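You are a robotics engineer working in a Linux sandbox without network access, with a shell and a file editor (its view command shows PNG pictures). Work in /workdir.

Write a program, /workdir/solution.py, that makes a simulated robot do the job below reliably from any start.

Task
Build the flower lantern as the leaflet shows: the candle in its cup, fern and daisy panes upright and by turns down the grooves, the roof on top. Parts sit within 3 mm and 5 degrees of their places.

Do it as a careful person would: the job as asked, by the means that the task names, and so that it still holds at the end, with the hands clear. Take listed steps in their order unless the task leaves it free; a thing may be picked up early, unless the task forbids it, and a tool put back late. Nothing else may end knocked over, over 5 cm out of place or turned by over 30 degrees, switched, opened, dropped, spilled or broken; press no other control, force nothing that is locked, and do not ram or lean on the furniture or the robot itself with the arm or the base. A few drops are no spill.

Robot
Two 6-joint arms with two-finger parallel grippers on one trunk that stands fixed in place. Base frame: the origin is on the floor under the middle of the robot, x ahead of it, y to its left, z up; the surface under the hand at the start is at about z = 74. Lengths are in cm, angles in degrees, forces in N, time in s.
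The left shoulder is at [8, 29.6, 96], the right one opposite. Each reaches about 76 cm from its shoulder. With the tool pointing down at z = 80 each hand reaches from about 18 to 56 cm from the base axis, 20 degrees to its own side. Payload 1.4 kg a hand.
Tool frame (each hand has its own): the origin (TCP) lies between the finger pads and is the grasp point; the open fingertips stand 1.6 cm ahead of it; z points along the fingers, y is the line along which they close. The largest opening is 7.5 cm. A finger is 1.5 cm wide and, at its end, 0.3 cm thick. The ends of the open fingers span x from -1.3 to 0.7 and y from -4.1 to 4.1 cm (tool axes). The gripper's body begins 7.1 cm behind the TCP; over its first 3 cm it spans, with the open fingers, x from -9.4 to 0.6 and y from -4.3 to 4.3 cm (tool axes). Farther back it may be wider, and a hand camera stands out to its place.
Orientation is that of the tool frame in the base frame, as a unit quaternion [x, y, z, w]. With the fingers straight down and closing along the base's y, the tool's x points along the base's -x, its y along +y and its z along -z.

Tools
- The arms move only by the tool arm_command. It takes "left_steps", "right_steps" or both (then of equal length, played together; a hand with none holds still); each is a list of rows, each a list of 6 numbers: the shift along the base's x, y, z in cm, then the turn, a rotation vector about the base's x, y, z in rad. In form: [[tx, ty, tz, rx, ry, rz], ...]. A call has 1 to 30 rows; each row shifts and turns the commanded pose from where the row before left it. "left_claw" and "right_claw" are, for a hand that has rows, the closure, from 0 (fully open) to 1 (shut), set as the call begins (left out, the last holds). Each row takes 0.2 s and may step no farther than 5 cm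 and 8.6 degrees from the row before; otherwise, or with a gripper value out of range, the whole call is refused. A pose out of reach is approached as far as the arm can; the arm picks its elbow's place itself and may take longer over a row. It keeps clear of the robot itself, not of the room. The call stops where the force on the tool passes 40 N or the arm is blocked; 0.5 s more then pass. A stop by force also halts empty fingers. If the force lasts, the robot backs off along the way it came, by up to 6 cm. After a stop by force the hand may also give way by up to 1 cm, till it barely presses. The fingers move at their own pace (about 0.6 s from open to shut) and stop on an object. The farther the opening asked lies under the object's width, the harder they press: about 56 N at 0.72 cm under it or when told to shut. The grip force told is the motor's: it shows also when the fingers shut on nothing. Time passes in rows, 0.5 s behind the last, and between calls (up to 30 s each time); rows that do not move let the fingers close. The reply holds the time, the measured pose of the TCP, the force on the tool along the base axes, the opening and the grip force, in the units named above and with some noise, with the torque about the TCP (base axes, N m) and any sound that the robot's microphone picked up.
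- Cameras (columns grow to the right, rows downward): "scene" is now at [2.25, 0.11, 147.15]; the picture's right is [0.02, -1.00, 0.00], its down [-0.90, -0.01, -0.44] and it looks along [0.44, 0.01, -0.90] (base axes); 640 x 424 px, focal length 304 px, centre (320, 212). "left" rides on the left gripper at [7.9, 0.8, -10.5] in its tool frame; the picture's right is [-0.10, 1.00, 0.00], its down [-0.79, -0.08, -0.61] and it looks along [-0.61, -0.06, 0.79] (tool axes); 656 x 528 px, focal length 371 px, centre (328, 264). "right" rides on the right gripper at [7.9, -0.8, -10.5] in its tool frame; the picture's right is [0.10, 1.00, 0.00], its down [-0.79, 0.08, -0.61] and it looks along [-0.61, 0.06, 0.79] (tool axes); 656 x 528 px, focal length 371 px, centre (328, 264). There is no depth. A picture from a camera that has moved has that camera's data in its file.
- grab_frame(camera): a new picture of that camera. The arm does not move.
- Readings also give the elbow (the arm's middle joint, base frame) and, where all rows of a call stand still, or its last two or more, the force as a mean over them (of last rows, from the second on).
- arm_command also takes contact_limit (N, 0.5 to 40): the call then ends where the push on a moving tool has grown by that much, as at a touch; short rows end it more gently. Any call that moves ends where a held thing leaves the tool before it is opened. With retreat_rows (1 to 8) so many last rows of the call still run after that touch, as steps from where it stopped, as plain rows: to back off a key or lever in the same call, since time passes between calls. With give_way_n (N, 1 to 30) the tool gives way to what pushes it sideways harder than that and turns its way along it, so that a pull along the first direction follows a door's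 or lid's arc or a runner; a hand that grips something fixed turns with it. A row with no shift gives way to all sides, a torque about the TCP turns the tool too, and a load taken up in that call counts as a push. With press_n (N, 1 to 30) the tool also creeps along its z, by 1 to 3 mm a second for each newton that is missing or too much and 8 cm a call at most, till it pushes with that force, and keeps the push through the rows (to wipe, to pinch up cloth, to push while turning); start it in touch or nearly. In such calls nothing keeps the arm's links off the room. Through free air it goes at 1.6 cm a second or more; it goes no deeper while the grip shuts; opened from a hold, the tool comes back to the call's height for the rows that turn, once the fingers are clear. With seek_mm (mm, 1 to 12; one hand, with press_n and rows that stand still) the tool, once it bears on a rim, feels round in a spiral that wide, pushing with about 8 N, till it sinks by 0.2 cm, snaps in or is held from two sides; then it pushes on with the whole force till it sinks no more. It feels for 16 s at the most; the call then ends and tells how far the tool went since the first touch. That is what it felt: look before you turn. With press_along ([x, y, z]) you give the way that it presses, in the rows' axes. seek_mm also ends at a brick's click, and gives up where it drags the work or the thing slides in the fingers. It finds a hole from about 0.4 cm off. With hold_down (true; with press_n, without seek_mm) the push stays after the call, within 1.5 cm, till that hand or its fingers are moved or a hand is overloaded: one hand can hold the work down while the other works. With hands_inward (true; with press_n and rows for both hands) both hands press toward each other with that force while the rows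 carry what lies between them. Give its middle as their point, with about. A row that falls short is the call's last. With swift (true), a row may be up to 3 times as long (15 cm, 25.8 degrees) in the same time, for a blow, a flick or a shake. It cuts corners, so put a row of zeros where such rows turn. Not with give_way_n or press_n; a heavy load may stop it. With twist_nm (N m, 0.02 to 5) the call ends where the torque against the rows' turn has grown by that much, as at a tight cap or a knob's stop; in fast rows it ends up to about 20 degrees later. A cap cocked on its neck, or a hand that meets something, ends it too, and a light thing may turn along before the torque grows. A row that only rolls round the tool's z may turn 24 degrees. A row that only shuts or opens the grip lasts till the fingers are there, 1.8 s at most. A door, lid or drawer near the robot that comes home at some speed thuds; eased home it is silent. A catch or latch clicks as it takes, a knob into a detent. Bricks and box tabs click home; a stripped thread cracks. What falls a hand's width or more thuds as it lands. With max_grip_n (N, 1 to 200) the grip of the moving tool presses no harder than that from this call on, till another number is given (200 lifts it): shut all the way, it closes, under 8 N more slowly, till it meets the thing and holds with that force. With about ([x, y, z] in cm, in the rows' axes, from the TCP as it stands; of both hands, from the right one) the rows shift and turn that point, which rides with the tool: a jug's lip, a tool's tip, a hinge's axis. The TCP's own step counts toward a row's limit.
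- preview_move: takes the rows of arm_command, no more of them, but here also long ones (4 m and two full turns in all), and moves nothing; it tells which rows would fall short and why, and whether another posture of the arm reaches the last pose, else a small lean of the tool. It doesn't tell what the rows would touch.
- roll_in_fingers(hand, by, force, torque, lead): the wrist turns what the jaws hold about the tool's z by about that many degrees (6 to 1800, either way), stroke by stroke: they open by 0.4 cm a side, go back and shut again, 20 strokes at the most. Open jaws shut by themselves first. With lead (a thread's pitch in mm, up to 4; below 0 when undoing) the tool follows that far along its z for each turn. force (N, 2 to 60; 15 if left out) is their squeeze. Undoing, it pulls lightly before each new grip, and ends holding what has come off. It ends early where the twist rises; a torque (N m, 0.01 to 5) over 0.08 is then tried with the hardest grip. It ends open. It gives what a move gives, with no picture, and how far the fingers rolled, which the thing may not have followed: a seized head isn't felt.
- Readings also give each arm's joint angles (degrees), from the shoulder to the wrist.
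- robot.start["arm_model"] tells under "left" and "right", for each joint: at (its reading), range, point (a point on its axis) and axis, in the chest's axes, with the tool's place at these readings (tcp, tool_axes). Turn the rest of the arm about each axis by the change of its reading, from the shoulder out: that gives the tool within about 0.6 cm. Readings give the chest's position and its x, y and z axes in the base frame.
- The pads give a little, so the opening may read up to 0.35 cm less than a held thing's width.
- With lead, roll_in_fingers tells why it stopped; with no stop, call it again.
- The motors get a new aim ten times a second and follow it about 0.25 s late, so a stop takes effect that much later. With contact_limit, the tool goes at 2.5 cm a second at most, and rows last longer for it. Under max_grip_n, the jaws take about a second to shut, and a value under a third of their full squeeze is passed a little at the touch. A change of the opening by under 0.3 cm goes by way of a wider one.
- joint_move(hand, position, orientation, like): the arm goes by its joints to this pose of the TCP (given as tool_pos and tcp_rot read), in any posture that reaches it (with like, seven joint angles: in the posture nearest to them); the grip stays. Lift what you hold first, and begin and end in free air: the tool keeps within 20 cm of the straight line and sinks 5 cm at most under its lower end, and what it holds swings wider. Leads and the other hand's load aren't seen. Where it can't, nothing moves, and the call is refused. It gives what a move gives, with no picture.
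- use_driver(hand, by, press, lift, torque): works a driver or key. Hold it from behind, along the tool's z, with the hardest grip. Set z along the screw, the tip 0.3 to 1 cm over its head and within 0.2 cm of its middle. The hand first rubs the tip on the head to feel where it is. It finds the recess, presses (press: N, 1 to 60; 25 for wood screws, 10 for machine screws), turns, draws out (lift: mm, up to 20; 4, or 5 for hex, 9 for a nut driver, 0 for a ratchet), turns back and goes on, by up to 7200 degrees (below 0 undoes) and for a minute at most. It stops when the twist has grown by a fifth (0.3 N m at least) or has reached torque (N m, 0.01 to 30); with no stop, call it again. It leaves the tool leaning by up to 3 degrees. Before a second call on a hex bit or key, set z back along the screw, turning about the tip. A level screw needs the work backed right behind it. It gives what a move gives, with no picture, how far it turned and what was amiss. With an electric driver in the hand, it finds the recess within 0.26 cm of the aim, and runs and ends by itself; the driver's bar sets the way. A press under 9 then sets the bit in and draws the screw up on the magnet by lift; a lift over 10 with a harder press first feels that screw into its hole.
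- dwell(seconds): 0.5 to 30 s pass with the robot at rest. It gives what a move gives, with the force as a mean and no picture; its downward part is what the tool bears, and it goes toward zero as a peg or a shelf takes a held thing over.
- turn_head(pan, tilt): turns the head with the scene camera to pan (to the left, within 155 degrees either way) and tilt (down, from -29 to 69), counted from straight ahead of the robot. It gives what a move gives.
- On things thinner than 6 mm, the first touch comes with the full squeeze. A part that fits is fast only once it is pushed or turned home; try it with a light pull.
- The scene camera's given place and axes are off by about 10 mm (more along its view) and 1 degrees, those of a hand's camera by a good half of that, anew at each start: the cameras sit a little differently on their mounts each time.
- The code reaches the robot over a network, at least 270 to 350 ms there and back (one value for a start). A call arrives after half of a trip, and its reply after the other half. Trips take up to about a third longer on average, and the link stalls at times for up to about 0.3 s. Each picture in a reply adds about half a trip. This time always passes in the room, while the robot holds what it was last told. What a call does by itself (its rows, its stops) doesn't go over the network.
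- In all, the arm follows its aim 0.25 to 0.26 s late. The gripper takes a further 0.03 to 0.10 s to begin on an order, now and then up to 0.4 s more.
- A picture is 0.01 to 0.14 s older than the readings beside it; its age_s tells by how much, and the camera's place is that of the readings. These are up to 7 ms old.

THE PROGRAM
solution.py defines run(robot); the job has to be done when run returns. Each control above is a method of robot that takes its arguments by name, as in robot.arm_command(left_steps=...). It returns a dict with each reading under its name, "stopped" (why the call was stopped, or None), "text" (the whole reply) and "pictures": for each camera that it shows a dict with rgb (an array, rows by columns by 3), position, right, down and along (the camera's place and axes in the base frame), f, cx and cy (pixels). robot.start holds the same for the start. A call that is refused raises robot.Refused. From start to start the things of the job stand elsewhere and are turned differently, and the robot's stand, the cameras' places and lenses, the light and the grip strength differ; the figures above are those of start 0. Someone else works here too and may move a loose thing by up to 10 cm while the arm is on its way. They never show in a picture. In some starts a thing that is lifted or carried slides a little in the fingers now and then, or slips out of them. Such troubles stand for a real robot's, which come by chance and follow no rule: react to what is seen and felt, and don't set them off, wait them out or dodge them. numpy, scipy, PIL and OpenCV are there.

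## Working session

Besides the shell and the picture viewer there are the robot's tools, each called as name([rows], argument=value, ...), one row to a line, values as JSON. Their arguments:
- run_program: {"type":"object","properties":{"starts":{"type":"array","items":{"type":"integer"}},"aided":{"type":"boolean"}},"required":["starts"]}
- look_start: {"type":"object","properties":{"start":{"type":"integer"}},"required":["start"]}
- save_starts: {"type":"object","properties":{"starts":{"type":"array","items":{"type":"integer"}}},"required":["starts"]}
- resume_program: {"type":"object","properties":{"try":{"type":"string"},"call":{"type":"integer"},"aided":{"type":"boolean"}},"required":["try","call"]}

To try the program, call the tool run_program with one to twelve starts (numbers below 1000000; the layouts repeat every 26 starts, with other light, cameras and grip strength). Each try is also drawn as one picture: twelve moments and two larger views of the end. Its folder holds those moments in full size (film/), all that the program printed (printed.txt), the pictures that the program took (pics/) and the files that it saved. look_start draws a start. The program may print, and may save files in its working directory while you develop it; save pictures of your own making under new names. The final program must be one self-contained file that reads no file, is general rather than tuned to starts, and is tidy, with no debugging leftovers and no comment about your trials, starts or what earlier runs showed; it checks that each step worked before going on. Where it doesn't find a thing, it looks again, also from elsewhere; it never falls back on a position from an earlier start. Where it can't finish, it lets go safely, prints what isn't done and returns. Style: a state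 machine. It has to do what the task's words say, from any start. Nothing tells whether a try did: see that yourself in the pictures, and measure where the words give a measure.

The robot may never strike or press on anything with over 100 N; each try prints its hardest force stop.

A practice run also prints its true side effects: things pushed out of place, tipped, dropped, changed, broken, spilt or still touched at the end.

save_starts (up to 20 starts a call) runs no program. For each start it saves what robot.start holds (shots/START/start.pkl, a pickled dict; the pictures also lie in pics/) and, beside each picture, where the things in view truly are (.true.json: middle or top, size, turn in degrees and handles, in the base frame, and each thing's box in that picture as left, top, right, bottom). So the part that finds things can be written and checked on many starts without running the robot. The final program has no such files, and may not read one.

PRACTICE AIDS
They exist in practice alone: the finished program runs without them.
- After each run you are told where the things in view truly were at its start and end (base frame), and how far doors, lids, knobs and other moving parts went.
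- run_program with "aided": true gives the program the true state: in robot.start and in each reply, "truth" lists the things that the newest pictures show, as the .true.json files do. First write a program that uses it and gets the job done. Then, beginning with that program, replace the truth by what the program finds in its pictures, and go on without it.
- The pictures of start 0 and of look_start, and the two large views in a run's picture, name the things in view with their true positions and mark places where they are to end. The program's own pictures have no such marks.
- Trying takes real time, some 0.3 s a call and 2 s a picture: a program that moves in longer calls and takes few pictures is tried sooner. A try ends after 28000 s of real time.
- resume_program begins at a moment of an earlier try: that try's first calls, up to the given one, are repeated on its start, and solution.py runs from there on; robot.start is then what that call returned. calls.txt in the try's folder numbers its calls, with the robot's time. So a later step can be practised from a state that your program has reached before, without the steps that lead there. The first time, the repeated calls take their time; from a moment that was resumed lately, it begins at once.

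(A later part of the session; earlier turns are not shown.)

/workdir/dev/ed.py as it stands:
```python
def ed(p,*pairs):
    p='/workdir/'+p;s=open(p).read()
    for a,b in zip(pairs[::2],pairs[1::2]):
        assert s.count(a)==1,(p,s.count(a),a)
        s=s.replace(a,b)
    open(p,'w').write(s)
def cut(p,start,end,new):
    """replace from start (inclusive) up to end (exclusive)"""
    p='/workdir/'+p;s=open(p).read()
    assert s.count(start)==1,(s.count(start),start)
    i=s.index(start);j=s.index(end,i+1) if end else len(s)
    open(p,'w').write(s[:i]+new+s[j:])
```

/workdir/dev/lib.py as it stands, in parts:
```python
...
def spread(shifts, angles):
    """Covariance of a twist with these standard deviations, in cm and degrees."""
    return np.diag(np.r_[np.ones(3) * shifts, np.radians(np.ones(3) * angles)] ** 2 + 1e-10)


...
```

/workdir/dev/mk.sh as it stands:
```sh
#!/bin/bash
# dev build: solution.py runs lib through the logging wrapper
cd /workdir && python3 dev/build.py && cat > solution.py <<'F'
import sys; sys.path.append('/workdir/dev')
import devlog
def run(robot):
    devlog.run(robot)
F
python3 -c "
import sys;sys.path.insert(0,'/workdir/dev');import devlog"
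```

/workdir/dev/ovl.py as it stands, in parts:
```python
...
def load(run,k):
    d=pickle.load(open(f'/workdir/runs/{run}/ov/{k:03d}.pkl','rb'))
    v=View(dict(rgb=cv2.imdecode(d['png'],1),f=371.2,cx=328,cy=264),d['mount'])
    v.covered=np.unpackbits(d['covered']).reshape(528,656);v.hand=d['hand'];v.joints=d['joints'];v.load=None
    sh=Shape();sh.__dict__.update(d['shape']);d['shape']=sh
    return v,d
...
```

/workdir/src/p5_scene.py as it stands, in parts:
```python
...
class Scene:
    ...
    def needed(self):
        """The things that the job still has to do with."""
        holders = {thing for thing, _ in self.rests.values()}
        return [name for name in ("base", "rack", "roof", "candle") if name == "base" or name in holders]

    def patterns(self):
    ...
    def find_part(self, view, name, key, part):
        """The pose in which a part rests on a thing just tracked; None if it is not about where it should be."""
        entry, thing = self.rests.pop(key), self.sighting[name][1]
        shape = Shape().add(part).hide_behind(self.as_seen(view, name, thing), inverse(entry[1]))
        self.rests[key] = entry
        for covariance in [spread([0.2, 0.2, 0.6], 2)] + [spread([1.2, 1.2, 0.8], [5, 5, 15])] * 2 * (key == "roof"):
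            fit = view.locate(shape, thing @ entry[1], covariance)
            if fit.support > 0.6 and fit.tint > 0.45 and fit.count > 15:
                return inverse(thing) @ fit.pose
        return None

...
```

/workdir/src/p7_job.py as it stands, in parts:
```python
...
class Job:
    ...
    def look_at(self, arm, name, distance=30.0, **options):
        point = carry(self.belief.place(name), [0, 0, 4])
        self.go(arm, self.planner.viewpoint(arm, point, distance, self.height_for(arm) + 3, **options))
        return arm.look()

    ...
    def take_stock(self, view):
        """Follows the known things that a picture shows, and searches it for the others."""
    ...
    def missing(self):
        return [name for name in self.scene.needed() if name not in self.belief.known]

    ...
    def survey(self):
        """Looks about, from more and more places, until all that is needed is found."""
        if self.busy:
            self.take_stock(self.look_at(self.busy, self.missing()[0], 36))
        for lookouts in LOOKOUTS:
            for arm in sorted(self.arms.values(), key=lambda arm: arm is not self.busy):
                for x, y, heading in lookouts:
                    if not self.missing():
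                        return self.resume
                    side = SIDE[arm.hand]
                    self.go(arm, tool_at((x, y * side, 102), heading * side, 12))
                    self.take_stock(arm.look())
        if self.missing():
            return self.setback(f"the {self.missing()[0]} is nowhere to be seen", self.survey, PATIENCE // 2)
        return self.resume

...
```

```bash
cd /workdir; for s in 105 108 109 117; do echo == $s; awk '/PLAN roof/{p=1} p' runs/029_start$s/log.txt | grep -E "HOOK|STOP|TRUE lantern|^[A-Z][a-z]|search . roof s|^PLAN|^LIFT|^CARRY" | cut -c1-110 | head -42; done; python3 - <<'E'
import cv2,glob
ims=[cv2.imread(f'/workdir/runs/029_start{s}/film.png')[600:,:640] for s in (108,109)]
cv2.imwrite('/workdir/dev/v.png',cv2.hconcat(ims))
E
```

```text
== 105
PLAN roof right key roof groove None tilt 10 margin 6.0
LIFT call 226 t569 real875
    TRUE lantern roof [40.4, -21.7, 78.8] y95.0 t1
CARRY call 227 t572 real878
    STOP 228 stopped in row 12 (right hand): the held thing left the tool; the commanded pose is now the measu
    TRUE lantern roof [41.1, -21.4, 76.7] y98.0 t0
The roof has slipped out of the fingers.
The roof is not where it was.
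  [109] search r roof s0.82 t0.98 n208 0.0 0.0 0.0 0.0 0.0 0.0
PLAN roof right key roof groove None tilt 10 margin 6.0
LIFT call 248 t626 real961
    TRUE lantern roof [40.8, -21.5, 78.9] y98.0 t1
CARRY call 249 t629 real964
    STOP 250 stopped in row 9 (right hand): the held thing left the tool; the commanded pose is now the measur
    TRUE lantern roof [40.8, -21.8, 76.7] y102.0 t0
The roof has slipped out of the fingers.
The roof is not where it was.
  [128] search r roof s0.84 t0.98 n209 0.0 0.0 0.0 0.0 0.0 0.0
PLAN roof right key roof groove None tilt 10 margin 6.0
LIFT call 270 t681 real1046
    TRUE lantern roof [40.6, -21.9, 78.9] y102.0 t1
CARRY call 271 t684 real1049
    TRUE lantern roof [47.3, -9.8, 90.4] y109.0 t1
HOOK droproof
    TRUE lantern roof [47.3, -9.9, 90.2] y109.0 t0
    TRUE lantern roof [39.5, -12.6, 81.4] y130.0 t54
The roof has slipped out of the fingers.
The roof is not where it was.
  [146] search r roof s0.70 t0.85 n201 0.0 0.0 0.0 0.0 0.0 0.0
PLAN roof right key roof groove None tilt 10 margin 6.0
    TRUE lantern roof [39.7, -12.0, 81.5] y131.0 t57
The roof is not where it was.
  [154] search r roof s0.71 t0.90 n209 0.0 0.0 0.0 0.0 0.0 0.0
PLAN roof right key roof groove None tilt 10 margin 6.0
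    TRUE lantern roof [39.5, -11.9, 81.5] y129.0 t57
LIFT call 306 t790 real1212
    TRUE lantern roof [39.3, -12.1, 83.5] y128.0 t56
CARRY call 307 t792 real1215
    TRUE lantern roof [38.7, -0.4, 90.1] y112.0 t0
    TRUE lantern roof [38.8, -0.2, 88.4] y111.0 t1
    TRUE lantern roof [38.9, -0.1, 88.1] y111.0 t1
    TRUE lantern roof [38.7, -0.3, 88.1] y112.0 t1
== 108
PLAN roof right key roof groove None tilt 10 margin 6.0
LIFT call 226 t584 real866
    TRUE lantern roof [33.5, -17.9, 78.9] y-90.0 t0
CARRY call 227 t586 real870
    TRUE lantern roof [26.3, 15.4, 89.4] y-90.0 t2
HOOK droproof
    TRUE lantern roof [28.5, 14.0, 89.8] y-90.0 t1
    TRUE lantern roof [22.2, 16.6, 76.8] y-156.0 t148
    TRUE lantern roof [22.3, 16.7, 76.8] y-157.0 t146
The roof has slipped out of the fingers.
The roof is not where it was.
The roof is nowhere to be seen.
The roof is nowhere to be seen.
Not done, as the roof is nowhere to be seen. Not in place: roof.
== 109
PLAN roof right key roof groove None tilt 10 margin 6.0
LIFT call 239 t580 real861
    TRUE lantern roof [33.8, -37.4, 79.1] y0.0 t0
CARRY call 240 t583 real864
    TRUE lantern roof [36.7, -25.3, 90.9] y6.0 t0
HOOK droproof
    TRUE lantern roof [35.8, -17.7, 90.0] y6.0 t1
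    TRUE lantern roof [36.0, -20.4, 81.7] y6.0 t72
The roof has slipped out of the fingers.
The roof is not where it was.
The base is nowhere to be seen.
The base is nowhere to be seen.
Not done, as the base is nowhere to be seen. Not in place: roof.
== 117
PLAN roof right key roof groove None tilt 10 margin 6.0
LIFT call 243 t633 real960
    TRUE lantern roof [45.3, -25.2, 78.7] y-93.0 t1
CARRY call 244 t636 real963
    TRUE lantern roof [31.3, 8.0, 90.5] y-69.0 t1
HOOK droproof
    TRUE lantern roof [34.1, 5.6, 90.1] y-68.0 t0
    TRUE lantern roof [32.7, 5.0, 81.4] y-75.0 t55
The roof has slipped out of the fingers.
The roof is not where it was.
The roof is nowhere to be seen.
  [143] search l roof s0.71 t0.65 n209 0.0 0.0 0.0 0.0 0.0 0.0
PLAN roof right key roof groove None tilt 10 margin 6.0
The hand does not come to rest over the roof.
PLAN roof left key roof groove None tilt 15 margin 6.0
LIFT call 361 t1066 real1594
    TRUE lantern roof [32.2, 5.9, 82.6] y-74.0 t52
CARRY call 362 t1068 real1597
    TRUE lantern roof [36.8, -10.7, 90.6] y-9.0 t3
    TRUE lantern roof [43.0, -1.3, 90.0] y-9.0 t1
    TRUE lantern roof [43.2, -1.2, 88.9] y-9.0 t0
    TRUE lantern roof [43.2, -1.2, 88.4] y-9.0 t1
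    TRUE lantern roof [43.2, -1.2, 87.6] y-9.0 t0
    TRUE lantern roof [43.2, -1.2, 87.3] y-9.0 t0
The lantern is built.
```

View /workdir/dev/v.png

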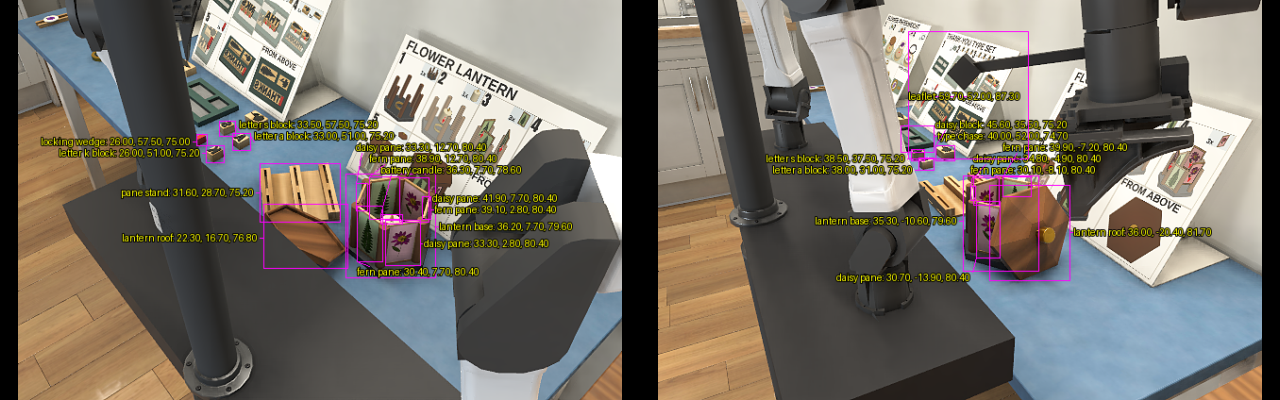

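```bash
cd /workdir/dev; export OMP_NUM_THREADS=1 OPENBLAS_NUM_THREADS=1; mv hook.py hook_faults.py; cat > e1.py <<'E'
from ed import *
ed('src/p5_scene.py','''        for covariance in [spread([0.2, 0.2, 0.6], 2)] + [spread([1.2, 1.2, 0.8], [5, 5, 15])] * 2 * (key == "roof"):
''','''        close, wide = spread([0.2, 0.2, 0.6], 2), spread([1.2, 1.2, 0.8], [5, 5, 15])
        for covariance in (close, wide, wide) if key == "roof" else (close,):
''','''        holders = {thing for thing, _ in self.rests.values()}
        return [name for name in ("base", "rack", "roof", "candle") if name == "base" or name in holders]
''','''        holders = {"base", *(thing for thing, _ in self.rests.values())}
        if any(k not in self.seated for k in range(6)):
            holders.add("rack")
        return [name for name in ("base", "rack", "roof", "candle") if name in holders]
''')
ed('src/p7_job.py','''        if self.busy:
            self.take_stock(self.look_at(self.busy, self.missing()[0], 36))''','''        if self.busy and self.missing():
            self.take_stock(self.look_at(self.busy, self.missing()[0], 36))''')
E
python3 e1.py; cd ..; bash dev/mk.sh
```

```text
(no output)
```

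run_program(starts=[132,137,138,146,150,153], aided=true)

```text
start 132: the program ran to its end; ended at 615 s after 251 calls; force stops 0; side effects: none; picture: runs/030_start132/film.png
truly, at the start (base frame, cm): lantern base middle [43.0, 2.9, 79.6], turned -85.0 degrees; battery candle middle [29.5, -8.1, 77.2], turned 93.0 degrees; fern pane middle [35.5, 25.0, 79.6], turned -72.0 degrees; daisy pane middle [38.3, 17.5, 79.6], turned -72.0 degrees; fern pane middle [44.2, 19.5, 79.6], turned -72.0 degrees; daisy pane middle [41.7, 27.0, 79.6], turned -72.0 degrees; fern pane middle [47.3, 28.9, 79.6], turned -72.0 degrees; daisy pane middle [49.8, 21.3, 79.6], turned -72.0 degrees; lantern roof middle [40.5, -21.5, 76.7], turned -76.0 degrees; pane stand middle [42.8, 23.2, 75.2], turned -72.0 degrees; letter k block middle [36.0, 46.0, 75.2], turned -85.0 degrees; letter a block middle [43.0, 46.0, 75.2], turned -87.0 degrees; locking wedge middle [36.0, 52.5, 75.0], turned -90.0 degrees; letter s block middle [43.5, 52.5, 75.2], turned -95.0 degrees; daisy block middle [50.6, 50.5, 75.2], turned -88.0 degrees; leaflet middle [64.7, 3.0, 87.3], turned -90.0 degrees
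truly, at the end (base frame, cm): lantern base middle [39.0, 4.8, 79.6], turned -96.0 degrees; battery candle middle [39.1, 4.8, 78.6], turned 147.0 degrees; fern pane middle [36.7, 10.0, 80.4], turned 24.0 degrees; daisy pane middle [42.4, 9.4, 80.4], turned -36.0 degrees; fern pane middle [44.7, 4.2, 80.4], turned -96.0 degrees; daisy pane middle [33.3, 5.3, 80.4], turned -96.0 degrees; fern pane middle [35.7, 0.1, 80.4], turned -36.0 degrees; daisy pane middle [41.4, -0.4, 80.4], turned 24.0 degrees; lantern roof middle [39.0, 4.8, 87.3], turned -36.0 degrees; letter k block middle [36.0, 46.0, 75.2], turned -85.0 degrees; locking wedge middle [36.0, 52.5, 75.0], turned -90.0 degrees; letter a block middle [43.0, 46.0, 75.2], turned -87.0 degrees; letter s block middle [43.5, 52.5, 75.2], turned -95.0 degrees; corrugated card middle [24.4, -72.5, 75.4], turned -90.0 degrees; white blotter middle [32.6, -72.5, 75.3], turned -90.0 degrees; daisy block middle [50.6, 50.5, 75.2], turned -88.0 degrees
The lantern is built.
maxrss 312

start 137: the program ran to its end; ended at 644 s after 251 calls; force stops 0; side effects: none; picture: runs/030_start137/film.png
truly, at the start (base frame, cm): lantern base middle [44.1, -3.5, 79.6], turned -84.0 degrees; battery candle middle [31.8, -17.5, 77.2], turned -7.0 degrees; fern pane middle [33.0, 22.1, 79.6], turned -61.0 degrees; daisy pane middle [37.1, 15.2, 79.6], turned -61.0 degrees; fern pane middle [42.5, 18.2, 79.6], turned -61.0 degrees; daisy pane middle [38.6, 25.2, 79.6], turned -61.0 degrees; fern pane middle [43.8, 28.0, 79.6], turned -61.0 degrees; daisy pane middle [47.7, 21.0, 79.6], turned -61.0 degrees; lantern roof middle [43.8, -24.8, 76.7], turned -92.0 degrees; locking wedge middle [36.0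, 47.5, 75.0], turned -90.0 degrees; letter k block middle [36.0, 41.0, 75.2], turned -85.0 degrees; letter s block middle [43.5, 47.5, 75.2], turned -95.0 degrees; letter a block middle [43.0, 41.0, 75.2], turned -87.0 degrees; type chase middle [45.0, 62.0, 74.7], turned -90.0 degrees; daisy block middle [50.6, 45.5, 75.2], turned -88.0 degrees; pane stand middle [40.4, 21.6, 75.2], turned -61.0 degrees
truly, at the end (base frame, cm): lantern base middle [35.8, 3.1, 79.6], turned -95.0 degrees; battery candle middle [35.9, 3.0, 78.6], turned -8.0 degrees; fern pane middle [33.5, 8.3, 80.4], turned 25.0 degrees; daisy pane middle [38.3, -2.1, 80.4], turned 25.0 degrees; fern pane middle [41.6, 2.7, 80.4], turned -95.0 degrees; daisy pane middle [30.1, 3.6, 80.4], turned -95.0 degrees; fern pane middle [32.5, -1.6, 80.4], turned -35.0 degrees; daisy pane middle [39.1, 7.9, 80.4], turned -35.0 degrees; lantern roof middle [35.9, 3.0, 87.3], turned -95.0 degrees; locking wedge middle [36.0, 47.5, 75.0], turned -90.0 degrees; letter k block middle [36.0, 41.0, 75.2], turned -85.0 degrees; type chase middle [45.0, 62.0, 74.7], turned -90.0 degrees; pane stand middle [40.3, 21.6, 75.2], turned -61.0 degrees; corrugated card middle [24.4, -77.5, 75.4], turned -90.0 degrees; white blotter middle [32.6, -77.5, 75.3], turned -90.0 degrees
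The lantern is built.
maxrss 314

start 138: the program ran to its end; ended at 679 s after 261 calls; force stops 0; side effects: none; picture: runs/030_start138/film.png
truly, at the start (base frame, cm): lantern base middle [44.0, 3.2, 79.6], turned -94.0 degrees; battery candle middle [30.5, -1.4, 77.2], turned 12.0 degrees; fern pane middle [36.4, 26.1, 79.6], turned -93.0 degrees; daisy pane middle [36.2, 18.1, 79.6], turned -93.0 degrees; fern pane middle [42.4, 17.8, 79.6], turned -93.0 degrees; daisy pane middle [42.9, 25.7, 79.6], turned -93.0 degrees; fern pane middle [48.8, 25.4, 79.6], turned -93.0 degrees; daisy pane middle [48.3, 17.4, 79.6], turned -93.0 degrees; lantern roof middle [45.8, -17.5, 76.7], turned -92.0 degrees; pane stand middle [42.5, 21.8, 75.2], turned -93.0 degrees; letter k block middle [36.0, 46.0, 75.2], turned -85.0 degrees; letter a block middle [43.0, 46.0, 75.2], turned -87.0 degrees; locking wedge middle [36.0, 52.5, 75.0], turned -90.0 degrees; letter s block middle [43.5, 52.5, 75.2], turned -95.0 degrees; daisy block middle [50.6, 50.5, 75.2], turned -88.0 degrees; leaflet middle [65.0, -4.3, 87.3], turned -91.0 degrees
truly, at the end (base frame, cm): lantern base middle [40.2, 5.1, 79.6], turned -93.0 degrees; battery candle middle [40.2, 5.2, 78.6], turned 23.0 degrees; fern pane middle [37.6, 10.2, 80.4], turned 27.0 degrees; daisy pane middle [43.3, 9.9, 80.4], turned -33.0 degrees; fern pane middle [45.9, 4.7, 80.4], turned -93.0 degrees; daisy pane middle [34.4, 5.5, 80.4], turned -93.0 degrees; fern pane middle [37.1, 0.3, 80.4], turned -33.0 degrees; daisy pane middle [42.8, 0.0, 80.4], turned 27.0 degrees; lantern roof middle [40.2, 5.2, 87.3], turned -93.0 degrees; letter k block middle [36.0, 46.0, 75.2],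 turned -85.0 degrees; locking wedge middle [36.0, 52.5, 75.0], turned -90.0 degrees; letter a block middle [43.0, 46.0, 75.2], turned -87.0 degrees; letter s block middle [43.5, 52.5, 75.2], turned -95.0 degrees; corrugated card middle [24.4, -72.5, 75.4], turned -90.0 degrees; white blotter middle [32.6, -72.5, 75.3], turned -90.0 degrees; daisy block middle [50.6, 50.5, 75.2], turned -88.0 degrees
The lantern is built.
maxrss 329

start 146: the program ran to its end; ended at 583 s after 229 calls; force stops 0; side effects: none; picture: runs/030_start146/film.png
truly, at the start (base frame, cm): lantern base middle [33.9, 2.2, 79.6], turned 100.0 degrees; battery candle middle [24.5, -13.7, 77.2], turned -100.0 degrees; fern pane middle [31.0, 32.1, 79.6], turned -105.0 degrees; daisy pane middle [29.2, 24.3, 79.6], turned -105.0 degrees; fern pane middle [35.1, 22.6, 79.6], turned -105.0 degrees; daisy pane middle [37.3, 30.3, 79.6], turned -105.0 degrees; fern pane middle [43.0, 28.8, 79.6], turned -105.0 degrees; daisy pane middle [40.8, 21.1, 79.6], turned -105.0 degrees; lantern roof middle [40.5, -17.5, 76.7], turned -90.0 degrees; pane stand middle [36.1, 26.5, 75.2], turned -105.0 degrees; letter k block middle [31.0, 46.0, 75.2], turned -85.0 degrees; letter a block middle [38.0, 46.0, 75.2], turned -87.0 degrees; leaflet middle [59.7, 3.0, 87.3], turned -90.0 degrees; locking wedge middle [31.0, 52.5, 75.0], turned -90.0 degrees; letter s block middle [38.5, 52.5, 75.2], turned -95.0 degrees; daisy block middle [45.6, 50.5, 75.2], turned -88.0 degrees
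truly, at the end (base frame, cm): lantern base middle [33.9, 2.2, 79.6], turned 100.0 degrees; battery candle middle [34.0, 2.1, 78.6], turned -61.0 degrees; fern pane middle [32.0, -3.2, 80.4], turned 161.0 degrees; daisy pane middle [37.7, -2.1, 80.4], turned -139.0 degrees; fern pane middle [30.2, 6.6, 80.4], turned -139.0 degrees; daisy pane middle [28.3, 1.1, 80.4], turned 101.0 degrees; fern pane middle [39.6, 3.2, 80.4], turned 100.0 degrees; daisy pane middle [35.9, 7.6, 80.4], turned 161.0 degrees; lantern roof middle [33.8, 2.2, 87.3], turned -80.0 degrees; letter k block middle [31.0, 46.0, 75.2], turned -85.0 degrees; locking wedge middle [31.0, 52.5, 75.0], turned -90.0 degrees; letter a block middle [38.0, 46.0, 75.2], turned -87.0 degrees; letter s block middle [38.5, 52.5, 75.2], turned -95.0 degrees; pane stand middle [36.0, 26.6, 75.2], turned -105.0 degrees; daisy block middle [45.6, 50.5, 75.2], turned -88.0 degrees; corrugated card middle [19.4, -72.5, 75.4], turned -90.0 degrees
The lantern is built.
maxrss 326

start 150: the program ran to its end; ended at 795 s after 304 calls; force stops 0; side effects: none; picture: runs/030_start150/film.png
truly, at the start (base frame, cm): lantern base middle [47.6, -2.2, 79.6], turned 164.0 degrees; battery candle middle [36.4, -18.8, 77.2], turned -156.0 degrees; fern pane middle [41.3, 24.1, 79.6], turned -75.0 degrees; daisy pane middle [43.6, 16.4, 79.6], turned -75.0 degrees; fern pane middle [49.6, 18.0, 79.6], turned -75.0 degrees; daisy pane middle [47.6, 25.7, 79.6], turned -75.0 degrees; fern pane middle [53.3, 27.2, 79.6], turned -75.0 degrees; daisy pane middle [55.4, 19.5, 79.6], turned -75.0 degrees; lantern roof middle [48.3, -21.8, 76.7], turned -92.0 degrees; locking wedge middle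 [41.0, 47.5, 75.0], turned -90.0 degrees; letter k block middle [41.0, 41.0, 75.2], turned -85.0 degrees; letter s block middle [48.5, 47.5, 75.2], turned -95.0 degrees; letter a block middle [48.0, 41.0, 75.2], turned -87.0 degrees; type chase middle [50.0, 62.0, 74.7], turned -90.0 degrees; daisy block middle [55.6, 45.5, 75.2], turned -88.0 degrees; pane stand middle [48.5, 21.8, 75.2], turned -75.0 degrees
truly, at the end (base frame, cm): lantern base middle [38.0, -1.1, 79.6], turned 138.0 degrees; battery candle middle [38.1, -1.2, 78.6], turned 172.0 degrees; fern pane middle [32.4, 0.1, 80.4], turned -101.0 degrees; daisy pane middle [34.1, -5.3, 80.4], turned -42.0 degrees; fern pane middle [39.8, -6.5, 80.4], turned 18.0 degrees; daisy pane middle [36.2, 4.3, 80.4], turned 18.0 degrees; fern pane middle [41.9, 3.1, 80.4], turned -42.0 degrees; daisy pane middle [43.6, -2.3, 80.4], turned -102.0 degrees; lantern roof middle [38.0, -1.0, 87.3], turned -102.0 degrees; corrugated card middle [29.4, -77.5, 75.4], turned -90.0 degrees
The lantern is built.
maxrss 338

start 153: the program ran to its end; ended at 668 s after 270 calls; force stops 0; side effects: none; picture: runs/030_start153/film.png
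truly, at the start (base frame, cm): lantern base middle [45.8, -4.9, 79.6], turned -39.0 degrees; battery candle middle [49.4, -21.0, 77.2], turned 134.0 degrees; fern pane middle [27.3, 10.0, 79.6], turned -44.0 degrees; daisy pane middle [33.2, 4.6, 79.6], turned -44.0 degrees; fern pane middle [37.6, 9.0, 79.6], turned -44.0 degrees; daisy pane middle [31.8, 14.6, 79.6], turned -44.0 degrees; fern pane middle [35.9, 18.9, 79.6], turned -44.0 degrees; daisy pane middle [41.7, 13.3, 79.6], turned -44.0 degrees; lantern roof middle [63.3, -15.0, 76.7], turned -46.0 degrees; pane stand middle [34.6, 11.7, 75.2], turned -44.0 degrees; letter a block middle [19.1, 27.6, 75.2], turned -42.0 degrees; daisy block middle [21.3, 36.1, 75.2], turned -43.0 degrees; letter k block middle [14.1, 22.6, 75.2], turned -40.0 degrees; letter s block middle [14.9, 32.5, 75.2], turned -50.0 degrees; leaflet middle [64.1, 13.7, 87.3], turned -46.0 degrees; leaflet middle [19.6, 57.7, 87.3], turned -45.0 degrees
truly, at the end (base frame, cm): lantern base middle [43.2, -4.2, 79.6], turned -38.0 degrees; battery candle middle [43.3, -4.3, 78.6], turned 170.0 degrees; fern pane middle [48.9, -5.0, 80.4], turned -98.0 degrees; daisy pane middle [45.4, -9.5, 80.4], turned -158.0 degrees; fern pane middle [39.8, -8.7, 80.4], turned -37.0 degrees; daisy pane middle [37.6, -3.4, 80.4], turned -97.0 degrees; fern pane middle [41.1, 1.0, 80.4], turned 23.0 degrees; daisy pane middle [46.8, 0.3, 80.4], turned -38.0 degrees; lantern roof middle [43.3, -4.3, 87.3], turned -38.0 degrees; leaflet middle [19.6, 57.7, 87.3], turned -45.0 degrees; daisy block middle [21.3, 36.1, 75.2], turned -43.0 degrees; letter s block middle [14.9, 32.5, 75.2], turned -50.0 degrees; type chase middle [5.7, 43.8, 74.7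], turned -45.0 degrees; letter a block middle [19.1, 27.6, 75.2], turned -42.0 degrees; letter k block middle [14.1, 22.6, 75.2], turned -40.0 degrees
The lantern is built.
maxrss 314
```

View /workdir/runs/030_start137/film.png

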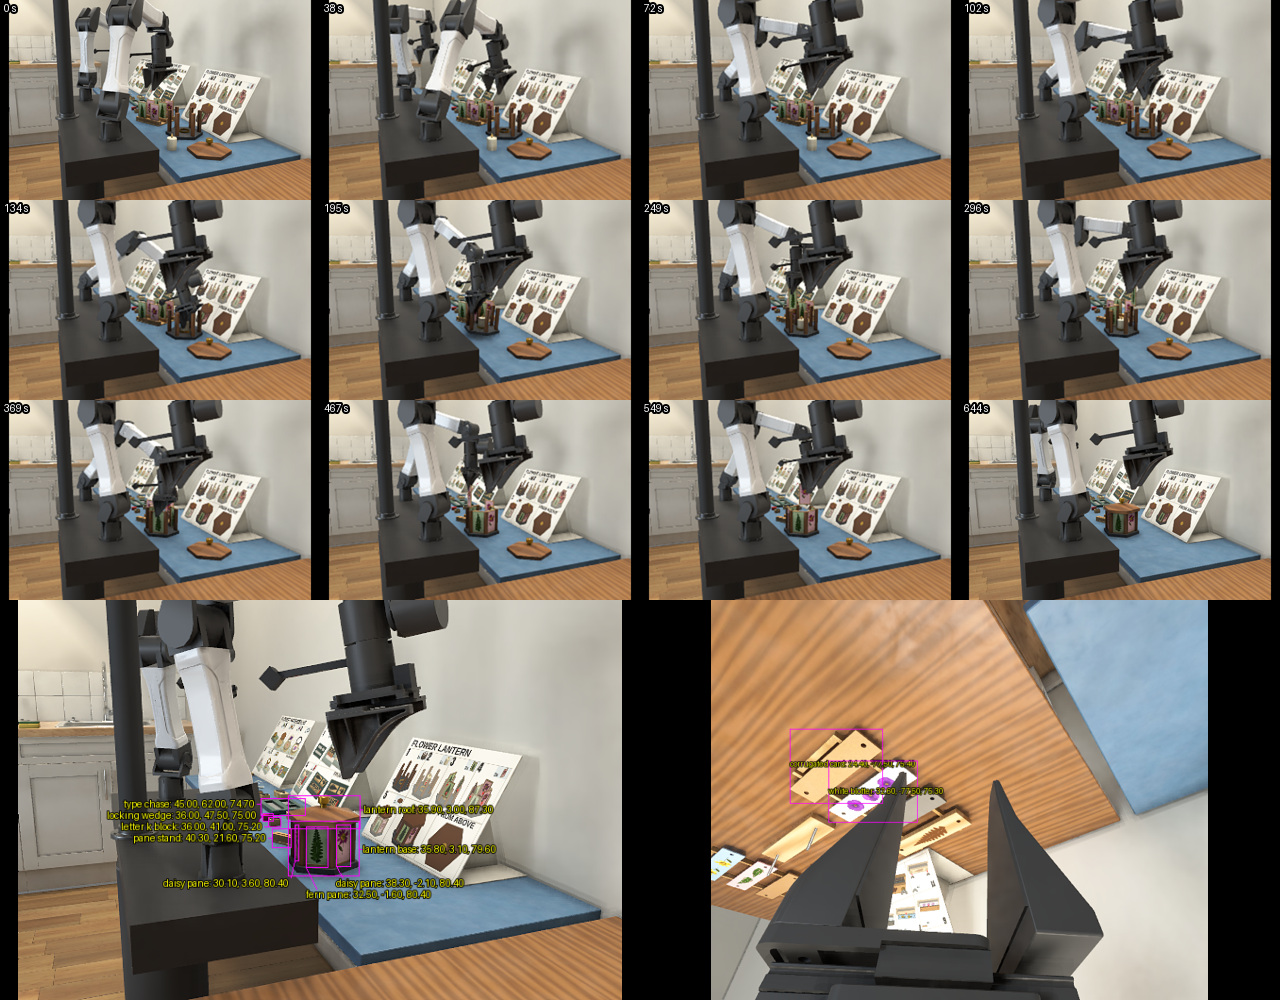

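```bash
cd /workdir/dev; python3 sumry.py 030_ | cut -c1-160; python3 -c "
import json
d=json.load(open('/workdir/shots/7/pics/000_scene.true.json'));print(d.keys());print([k for k in d if k!='things'], {k:d[k] for k in d if k!='things'});print([t for t in d['things'] if 'lantern' in t['name'] or 'candle' in t['name']])" | cut -c1-1500
```

```text
030_start132 t608 real925 S cl23:...L bl15:T rl5:...L rl20:...L rl5:...L rl5:...L rl5:...L rl20:...L rr10:...L
030_start137 t636 real955 S cl23:...L bl15:T rl5:...L rl15:...L rl5:...L rl20:...L rl5:...L rl10:...L rr10:...L
      79:SET_DOWN stop the force on the tool changed 
030_start138 t672 real1030 S cr23:...L bl15:T rl5:...L rl15:...L rl5:...L rl5:...L rl5:...L rl20:...L rr15:...L
      124:slide pane s0.65 x-0.2 z-1.4 r0.7
      278:GRASP pane stand [42.3, 21.8, 75.2] y-93.0 t0
030_start146 t576 real864 S cl23:...L rl5:...L rl5:...L rl5:...L rl5:...L rl5:...L rl10:...L rr10:...L
030_start150 t788 real1173 S cr23:...L br15:T br15:T rl5:...L br15:T rl25:...L rl10:...L rl10:...L rl5:...w...L rl25:...L rr10:...L
      152:SET_DOWN stop the force on the tool changed 
      344:GRASP pane stand [48.3, 21.8, 75.2] y-75.0 t0
030_start153 t661 real986 S cr23:...L bl15:T rr25:...L rl20:...L rl10:...L rr5:...L rl10:...L rl20:...L rr30:...L
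      40:GRASP battery candle [49.5, -21.2, 77.2] y134.0 t0
      101:slide pane s0.87 x0.1 z-3.5 r0.4
      140:slide pane s0.75 x-0.8 z-6.4 r0.7
dict_keys(['time_s', 'things'])
['time_s'] {'time_s': 0.0}
[{'name': 'lantern base', 'centre': [44.1, -3.5, 79.6], 'size': [16.6, 14.4, 11.3], 'yaw': -84.0, 'tilt': 0, 'foot_top_z': [74.0, 85.3], 'box': [338, 218, 452, 329]}, {'name': 'battery candle', 'centre': [31.8, -17.5, 77.2], 'size': [3.8, 3.8, 6.4], 'yaw': -7.0, 'tilt': 0, 'foot_top_z': [74.0, 80.4], 'box': [316, 311, 348, 368]}, {'name': 'lantern roof', 'centre': [43.8, -24.8, 76.7], 'size': [16.7, 14.4, 5.4], 'yaw': -92.0, 'tilt': 0, 'foot_top_z': [74.0, 79.4], 'box': [379, 333, 531, 424]}]
```

```bash
cd /workdir; grep -nE "^PLAN|TRUE lantern base|STOP|^SET_DOWN|^CHOOSE|move |offsets" runs/030_start150/log.txt | cut -c1-170 | head -50; sed -n 60,100p runs/030_start150/log.txt | cut -c1-120
```

```text
27:CHOOSE call 20 t65 real101
28:PLAN candle right key candle groove None tilt 23 margin 6.0
44:    move True True [ 0.  -1.3 -3.  -0.1  0.2 -0.2] sag [ 1.3  1.5  4.2  0.2 -0.4  0. ]
68:CHOOSE call 52 t150 real232
69:PLAN base right key base groove None tilt 15 margin 6.0
74:    move True True [-0.9 -1.2 -3.7 -0.1  0.1 -0.2] sag [ 2.2  0.6  4.7  0.3 -0.4  0.1]
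78:SET_DOWN call 64 t206 real345
79:    TRUE lantern base [39.9, 0.1, 80.3] y139.0 t5
81:    TRUE lantern base [39.7, -0.1, 80.0] y138.0 t2
83:    TRUE lantern base [39.7, -0.3, 79.6] y138.0 t0
86:CHOOSE call 70 t223 real371
87:PLAN base right key base groove None tilt 15 margin 6.0
94:SET_DOWN call 80 t249 real411
95:    TRUE lantern base [38.0, -2.0, 80.1] y138.0 t3
97:    TRUE lantern base [38.0, -2.2, 79.7] y138.0 t0
100:CHOOSE call 86 t261 real429
101:PLAN rack left key 0 groove 3 tilt 5 margin 6.0
141:CHOOSE call 112 t324 real520
142:PLAN base right key base groove None tilt 15 margin 6.0
149:SET_DOWN call 123 t359 real568
150:    TRUE lantern base [38.0, -0.7, 80.2] y138.0 t3
153:    STOP 125 stopped in row 7 (right hand): the force on the tool changed by as much as was asked; the commanded pose now lies on the row's line, as far along as the 
154:    TRUE lantern base [38.0, -1.1, 79.6] y138.0 t0
157:    move False False [ -1.9 -16.9   3.6  -3.3   1.3  -0.5] sag [ 0.2  0.   3.4  0.1 -0.2  0.1]
159:CHOOSE call 129 t372 real590
160:PLAN rack left key 3 groove 5 tilt 25 margin 2.9
162:    move True True [ 3.1  2.5 -3.  -0.3 -0.2  0.3] sag [-1.9 -2.1  4.   0.1 -0.1 -0.1]
181:    move True True [ 1.3 -0.6  6.5 -0.5 -0.5 -0.1] sag [-3.  -1.4  1.3 -0.2  0.2 -0. ]
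183:    move True True [-0.3  0.  -4.8  0.1  0.3  0.1] sag [-2.8 -1.4  5.4 -0.4 -0.1 -0.1]
203:CHOOSE call 157 t439 real691
204:PLAN rack left key 4 groove 1 tilt 10 margin 6.0
209:    move True True [ 1.8  0.3  2.7  0.  -0.3 -0.1] sag [-3.1 -1.6  3.   0.2  0.2 -0.2]
243:CHOOSE call 186 t504 real785
244:PLAN rack left key 1 groove 4 tilt 10 margin 6.0
265:    move True True [ 0.1 -0.9  2.7 -0.2 -0.3 -0.1] sag [-3.2 -0.8  4.2 -0.2  0.1 -0.3]
284:CHOOSE call 214 t568 real873
285:PLAN rack left key 2 groove 2 tilt 5 margin 6.0
338:CHOOSE call 253 t663 real1003
339:PLAN rack left key 5 groove 0 tilt 25 margin 5.5
378:CHOOSE call 280 t726 real1091
379:PLAN roof right key roof groove None tilt 10 margin 6.0
390:    move True True [-0.7  0.4 -4.3 -0.3  0.7 -0. ] sag [ 2.7 -1.9  6.7  0.2 -0.9 -0.1]
411:CHOOSE call 303 t788 real1173
414:offsets [ 0.9  0.3 -0.4  0.1  2.6 -2.4 -0.8 -0.3  0.  -0.3 -0.1 -0.2  3.8  1.9  1.   0.3  0.3 -0.2] setbacks 6
   off enter -0.7 -0.8 3.5 0.1 0.0 0.1 F [-2. -1.  0.] w 3.63
LOWER call 47 t143 real221
   off lower -0.7 -0.8 3.5 0.1 0.0 0.1 F [-2. -1.  0.] w 3.63
    TRUE battery candle [47.7, -2.3, 78.6] y-162.0 t1
   off lower -0.3 -0.0 1.1 0.1 -0.1 0.1 F [-2. -1.  2.] w 3.63
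VERIFY call 50 t148 real228
  [33] track r base s0.78 t0.92 n533 -1.9 1.7 -0.6 0.2 0.2 0.3
  [34] find_part r base s0.87 t0.75 n49 1.2 -0.4 1.7 0.3 -0.7 -0.1
CHOOSE call 52 t150 real232
PLAN base right key base groove None tilt 15 margin 6.0
APPROACH call 52 t150 real283
  [35] track r base s0.80 t0.94 n461 1.7 -2.4 -0.6 -0.1 0.0 -0.3
  [36] track r base s0.74 t0.95 n409 -0.1 -0.6 -1.0 -0.1 -0.0 0.0
GRASP call 57 t190 real318
    move True True [-0.9 -1.2 -3.7 -0.1  0.1 -0.2] sag [ 2.2  0.6  4.7  0.3 -0.4  0.1]
  [37] track r base s0.68 t0.91 n359 0.2 0.2 -0.5 -0.1 -0.1 0.0
  [38] track r base s0.72 t0.89 n369 -0.1 0.2 -0.2 -0.0 -0.1 -0.0
  [39] take r  s0.70 t0.80 n357 0.0 0.5 -0.4 0.1 -0.1 0.0
SET_DOWN call 64 t206 real345
    TRUE lantern base [39.9, 0.1, 80.3] y139.0 t5
    TRUE battery candle [40.0, 0.0, 79.3] y173.0 t5
    TRUE lantern base [39.7, -0.1, 80.0] y138.0 t2
    TRUE battery candle [39.8, -0.2, 78.9] y172.0 t2
    TRUE lantern base [39.7, -0.3, 79.6] y138.0 t0
    TRUE battery candle [39.8, -0.4, 78.6] y172.0 t0
  [40] track r base s0.76 t0.90 n571 2.0 3.5 0.6 0.1 0.3 -1.2
CHOOSE call 70 t223 real371
PLAN base right key base groove None tilt 15 margin 6.0
APPROACH call 70 t223 real374
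  [41] track r base s0.76 t0.94 n442 1.3 -0.9 0.5 0.0 0.2 -0.4
  [42] track r base s0.73 t0.92 n427 -0.4 -0.2 0.1 -0.0 0.2 -0.1
GRASP call 75 t238 real396
  [43] track r base s0.69 t0.93 n373 -1.3 0.2 0.3 0.0 0.0 0.0
  [44] take r  s0.65 t0.81 n358 0.0 0.9 0.2 0.0 -0.1 0.0
SET_DOWN call 80 t249 real411
    TRUE lantern base [38.0, -2.0, 80.1] y138.0 t3
    TRUE battery candle [38.1, -2.1, 79.1] y172.0 t3
    TRUE lantern base [38.0, -2.2, 79.7] y138.0 t0
    TRUE battery candle [38.1, -2.3, 78.6] y173.0 t0
  [45] track r base s0.77 t0.87 n572 1.1 2.0 -0.1 0.0 0.1 0.6
CHOOSE call 86 t261 real429
```

run_program(starts=[156,165,167,170,173,176], aided=true)

```text
start 156: the program ran to its end; ended at 726 s after 265 calls; force stops 0; side effects: none; picture: runs/031_start156/film.png
truly, at the start (base frame, cm): lantern base middle [39.4, -1.7, 79.6], turned -88.0 degrees; battery candle middle [26.2, -2.6, 77.2], turned -22.0 degrees; fern pane middle [33.8, 25.2, 79.6], turned -95.0 degrees; daisy pane middle [33.3, 17.2, 79.6], turned -95.0 degrees; fern pane middle [39.5, 16.7, 79.6], turned -95.0 degrees; daisy pane middle [40.2, 24.6, 79.6], turned -95.0 degrees; fern pane middle [46.1, 24.1, 79.6], turned -95.0 degrees; daisy pane middle [45.4, 16.1, 79.6], turned -95.0 degrees; lantern roof middle [37.4, -25.1, 76.7], turned -75.0 degrees; pane stand middle [39.7, 20.7, 75.2], turned -95.0 degrees; letter k block middle [31.0, 41.0, 75.2], turned -85.0 degrees; letter a block middle [38.0, 41.0, 75.2], turned -87.0 degrees; locking wedge middle [31.0, 47.5, 75.0], turned -90.0 degrees; letter s block middle [38.5, 47.5, 75.2], turned -95.0 degrees; daisy block middle [45.6, 45.5, 75.2], turned -88.0 degrees; leaflet middle [59.0, -0.9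, 87.3], turned -90.0 degrees
truly, at the end (base frame, cm): lantern base middle [39.4, -1.7, 79.6], turned -88.0 degrees; battery candle middle [39.4, -1.9, 78.6], turned 7.0 degrees; fern pane middle [36.5, 3.1, 80.4], turned 32.0 degrees; daisy pane middle [42.5, -6.5, 80.4], turned -148.0 degrees; fern pane middle [45.2, -1.6, 80.4], turned -88.0 degrees; daisy pane middle [33.7, -2.0, 80.4], turned -88.0 degrees; fern pane middle [36.8, -6.9, 80.4], turned -28.0 degrees; daisy pane middle [42.1, 3.4, 80.4], turned -28.0 degrees; lantern roof middle [39.4, -1.8, 87.3], turned -28.0 degrees; letter a block middle [38.0, 41.0, 75.2], turned -87.0 degrees; letter s block middle [38.5, 47.5, 75.2], turned -95.0 degrees; daisy block middle [45.6, 45.5, 75.2], turned -88.0 degrees; type chase middle [40.0, 62.0, 74.7], turned -90.0 degrees; pane stand middle [39.6, 20.7, 75.2], turned -95.0 degrees; corrugated card middle [19.4, -77.5, 75.4], turned -90.0 degrees; white blotter middle [27.6, -77.5, 75.3], turned -90.0 degrees
The lantern is built.
maxrss 348

start 165: the program ran to its end; ended at 671 s after 260 calls; force stops 0; side effects: none; picture: runs/031_start165/film.png
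truly, at the start (base frame, cm): lantern base middle [38.9, -6.7, 79.6], turned -97.0 degrees; battery candle middle [25.5, -19.9, 77.2], turned 119.0 degrees; fern pane middle [33.3, 20.9, 79.6], turned -84.0 degrees; daisy pane middle [34.4, 13.0, 79.6], turned -84.0 degrees; fern pane middle [40.5, 13.6, 79.6], turned -84.0 degrees; daisy pane middle [39.7, 21.6, 79.6], turned -84.0 degrees; fern pane middle [45.6, 22.1, 79.6], turned -84.0 degrees; daisy pane middle [46.4, 14.2, 79.6], turned -84.0 degrees; lantern roof middle [40.5, -27.5, 76.7], turned -90.0 degrees; locking wedge middle [31.0, 42.5, 75.0], turned -90.0 degrees; letter k block middle [31.0, 36.0, 75.2], turned -85.0 degrees; letter s block middle [38.5, 42.5, 75.2], turned -95.0 degrees; letter a block middle [38.0, 36.0, 75.2], turned -87.0 degrees; type chase middle [40.0, 57.0, 74.7], turned -90.0 degrees; daisy block middle [45.6, 40.5, 75.2], turned -88.0 degrees; leaflet middle [59.7, 57.0, 87.3], turned -90.0 degrees
truly, at the end (base frame, cm): lantern base middle [34.4, -4.4, 79.6], turned -96.0 degrees; battery candle middle [34.4, -4.5, 78.6], turned 125.0 degrees; fern pane middle [32.1, 0.8, 80.4], turned 24.0 degrees; daisy pane middle [36.7, -9.7, 80.4], turned -156.0 degrees; fern pane middle [40.1, -5.1, 80.4], turned -95.0 degrees; daisy pane middle [37.8, 0.2, 80.4], turned -36.0 degrees; fern pane middle [31.1, -9.1, 80.4], turned -36.0 degrees; daisy pane middle [28.7, -3.9, 80.4], turned -96.0 degrees; lantern roof middle [34.4, -4.5, 87.3], turned -96.0 degrees; locking wedge middle [31.0, 42.5, 75.0], turned -90.0 degrees; letter k block middle [31.0, 36.0, 75.2], turned -85.0 degrees; letter s block middle [38.5, 42.5, 75.2], turned -95.0 degrees; letter a block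 middle [38.0, 36.0, 75.2], turned -87.0 degrees; type chase middle [40.0, 57.0, 74.7], turned -90.0 degrees; daisy block middle [45.6, 40.5, 75.2], turned -88.0 degrees; pane stand middle [39.8, 17.6, 75.2], turned -84.0 degrees
The lantern is built.
maxrss 321

start 167: the program ran to its end; ended at 714 s after 263 calls; force stops 0; side effects: none; picture: runs/031_start167/film.png
truly, at the start (base frame, cm): lantern base middle [34.9, 8.9, 79.6], turned -93.0 degrees; battery candle middle [22.5, 7.0, 77.2], turned 109.0 degrees; fern pane middle [21.3, 30.1, 79.6], turned -51.0 degrees; daisy pane middle [26.5, 24.0, 79.6], turned -51.0 degrees; fern pane middle [31.3, 27.9, 79.6], turned -51.0 degrees; daisy pane middle [26.3, 34.1, 79.6], turned -51.0 degrees; fern pane middle [31.0, 37.8, 79.6], turned -51.0 degrees; daisy pane middle [36.0, 31.6, 79.6], turned -51.0 degrees; lantern roof middle [26.1, -13.4, 76.7], turned -100.0 degrees; letter a block middle [33.0, 51.0, 75.2], turned -87.0 degrees; letter k block middle [26.0, 51.0, 75.2], turned -85.0 degrees; pane stand middle [28.7, 30.9, 75.2], turned -51.0 degrees; letter s block middle [33.5, 57.5, 75.2], turned -95.0 degrees; daisy block middle [40.6, 55.5, 75.2], turned -88.0 degrees; leaflet middle [54.9, 7.1, 87.3], turned -89.0 degrees; type chase middle [35.0, 72.0, 74.7], turned -90.0 degrees
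truly, at the end (base frame, cm): lantern base middle [34.9, 8.9, 79.6], turned -93.0 degrees; fern pane middle [38.0, 13.8, 80.4], turned -34.0 degrees; daisy pane middle [32.4, 14.1, 80.4], turned 27.0 degrees; fern pane middle [29.1, 9.4, 80.4], turned -93.0 degrees; lantern roof middle [34.9, 9.0, 87.3], turned -34.0 degrees; pane stand middle [28.7, 30.9, 75.2], turned -51.0 degrees; white blotter middle [22.6, -67.5, 75.3], turned -90.0 degrees; corrugated card middle [14.4, -67.5, 75.4], turned -90.0 degrees; felt pad middle [30.8, -67.5, 75.4], turned -90.0 degrees; top board middle [39.0, -67.5, 75.8], turned -90.0 degrees
The lantern is built.
maxrss 348

start 170: the program ran to its end; ended at 883 s after 322 calls; force stops 0; side effects: none; picture: runs/031_start170/film.png
truly, at the start (base frame, cm): lantern base middle [35.4, -8.3, 79.6], turned -92.0 degrees; battery candle middle [24.1, -24.2, 77.2], turned 50.0 degrees; fern pane middle [22.7, 13.4, 79.6], turned -82.0 degrees; daisy pane middle [24.0, 5.5, 79.6], turned -82.0 degrees; fern pane middle [30.2, 6.4, 79.6], turned -82.0 degrees; daisy pane middle [29.1, 14.3, 79.6], turned -82.0 degrees; fern pane middle [34.9, 15.1, 79.6], turned -82.0 degrees; daisy pane middle [36.0, 7.2, 79.6], turned -82.0 degrees; lantern roof middle [35.5, -27.5, 76.7], turned -90.0 degrees; pane stand middle [29.5, 10.3, 75.2], turned -82.0 degrees; leaflet middle [54.7, -7.0, 87.3], turned -90.0 degrees; letter a block middle [33.0, 36.0, 75.2], turned -87.0 degrees; daisy block middle [40.6, 40.5, 75.2], turned -88.0 degrees
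truly, at the end (base frame, cm): lantern base middle [35.4, -8.3, 79.6], turned -92.0 degrees; battery candle middle [35.5, -8.3, 78.6], turned -134.0 degrees; fern pane middle [38.1, -13.4, 80.4], turned -152.0 degrees; daisy pane middle [32.3, -13.2, 80.4], turned 147.0 degrees; fern pane middle [38.5, -3.5, 80.4], turned -32.0 degrees; fern pane middle [29.7, -8.2, 80.4], turned -92.0 degrees; daisy pane middle [41.1, -8.6, 80.4], turned -92.0 degrees; lantern roof middle [35.3, -8.3, 87.3], turned -92.0 degrees; locking wedge middle [26.0, 42.5, 75.0], turned -90.0 degrees; letter k block middle [26.0, 36.0, 75.2], turned -85.0 degrees; letter s block middle [33.5, 42.5, 75.2], turned -95.0 degrees; letter a block middle [33.0, 36.0, 75.2], turned -87.0 degrees; type chase middle [35.0, 57.0, 74.7], turned -90.0 degrees; daisy block middle [40.6, 40.5, 75.2], turned -88.0 degrees; leaflet middle [54.7, 57.0, 87.3], turned -90.0 degrees
The candle is not where it was.
The lantern is built.
maxrss 348

start 173: the program ran to its end; ended at 609 s after 258 calls; force stops 0; side effects: none; picture: runs/031_start173/film.png
truly, at the start (base frame, cm): lantern base middle [37.7, 4.1, 79.6], turned 96.0 degrees; battery candle middle [28.8, -13.4, 77.2], turned -51.0 degrees; fern pane middle [31.0, 30.4, 79.6], turned -79.0 degrees; daisy pane middle [32.8, 22.6, 79.6], turned -79.0 degrees; fern pane middle [38.9, 23.9, 79.6], turned -79.0 degrees; daisy pane middle [37.3, 31.7, 79.6], turned -79.0 degrees; fern pane middle [43.1, 32.9, 79.6], turned -79.0 degrees; daisy pane middle [44.7, 25.0, 79.6], turned -79.0 degrees; lantern roof middle [40.5, -17.5, 76.7], turned -90.0 degrees; pane stand middle [38.0, 27.8, 75.2], turned -79.0 degrees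; letter k block middle [31.0, 46.0, 75.2], turned -85.0 degrees; letter a block middle [38.0, 46.0, 75.2], turned -87.0 degrees; locking wedge middle [31.0, 52.5, 75.0], turned -90.0 degrees; letter s block middle [38.5, 52.5, 75.2], turned -95.0 degrees; leaflet middle [59.2, 4.6, 87.3], turned -91.0 degrees; daisy block middle [45.6, 50.5, 75.2], turned -88.0 degrees
truly, at the end (base frame, cm): lantern base middle [35.2, 4.7, 79.6], turned 86.0 degrees; battery candle middle [35.2, 4.6, 78.6], turned -56.0 degrees; fern pane middle [32.7, 9.8, 80.4], turned 26.0 degrees; daisy pane middle [38.4, 9.4, 80.4], turned -34.0 degrees; fern pane middle [41.0, 4.2, 80.4], turned -94.0 degrees; daisy pane middle [29.5, 5.1, 80.4], turned -94.0 degrees; fern pane middle [32.0, -0.1, 80.4], turned -34.0 degrees; daisy pane middle [37.7, -0.5, 80.4], turned 26.0 degrees; lantern roof middle [35.3, 4.6, 87.3], turned -94.0 degrees; letter k block middle [31.0, 46.0, 75.2], turned -85.0 degrees; locking wedge middle [31.0, 52.5, 75.0], turned -90.0 degrees; letter a block middle [38.0, 46.0, 75.2], turned -87.0 degrees; letter s block middle [38.5, 52.5, 75.2], turned -95.0 degrees; pane stand middle [37.9, 27.7, 75.2], turned -78.0 degrees; corrugated card middle [19.4, -72.5, 75.4], turned -90.0 degrees; daisy block middle [45.6, 50.5, 75.2], turned -88.0 degrees
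The lantern is built.
maxrss 322

start 176: the program ran to its end; ended at 810 s after 316 calls; force stops 0; side effects: none; picture: runs/031_start176/film.png
truly, at the start (base frame, cm): lantern base middle [47.6, -2.2, 79.6], turned 164.0 degrees; battery candle middle [36.4, -18.8, 77.2], turned -156.0 degrees; fern pane middle [41.3, 24.1, 79.6], turned -75.0 degrees; daisy pane middle [43.6, 16.4, 79.6], turned -75.0 degrees; fern pane middle [49.6, 18.0, 79.6], turned -75.0 degrees; daisy pane middle [47.6, 25.7, 79.6], turned -75.0 degrees; fern pane middle [53.3, 27.2, 79.6], turned -75.0 degrees; daisy pane middle [55.4, 19.5, 79.6], turned -75.0 degrees; lantern roof middle [48.3, -21.8, 76.7], turned -92.0 degrees; pane stand middle [48.5, 21.8, 75.2], turned -75.0 degrees; letter k block middle [41.0, 41.0, 75.2], turned -85.0 degrees; letter a block middle [48.0, 41.0, 75.2], turned -87.0 degrees; locking wedge middle [41.0, 47.5, 75.0], turned -90.0 degrees; letter s block middle [48.5, 47.5, 75.2], turned -95.0 degrees; daisy block middle [55.6, 45.5, 75.2], turned -88.0 degrees; leaflet middle [69.4, -12.5, 87.3], turned -88.0 degrees
truly, at the end (base frame, cm): lantern base middle [38.4, 0.8, 79.6], turned 140.0 degrees; battery candle middle [38.5, 0.8, 78.6], turned 175.0 degrees; fern pane middle [32.8, 1.8, 80.4], turned -99.0 degrees; daisy pane middle [34.8, -3.6, 80.4], turned -40.0 degrees; fern pane middle [40.4, -4.6, 80.4], turned 20.0 degrees; daisy pane middle [36.5, 6.2, 80.4], turned 20.0 degrees; fern pane middle [42.1, 5.2, 80.4], turned -40.0 degrees; daisy pane middle [44.1, -0.2, 80.4], turned -100.0 degrees; lantern roof middle [38.5, 0.7, 87.3], turned -100.0 degrees; corrugated card middle [29.4, -77.5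, 75.4], turned -90.0 degrees
The lantern is built.
maxrss 329
```

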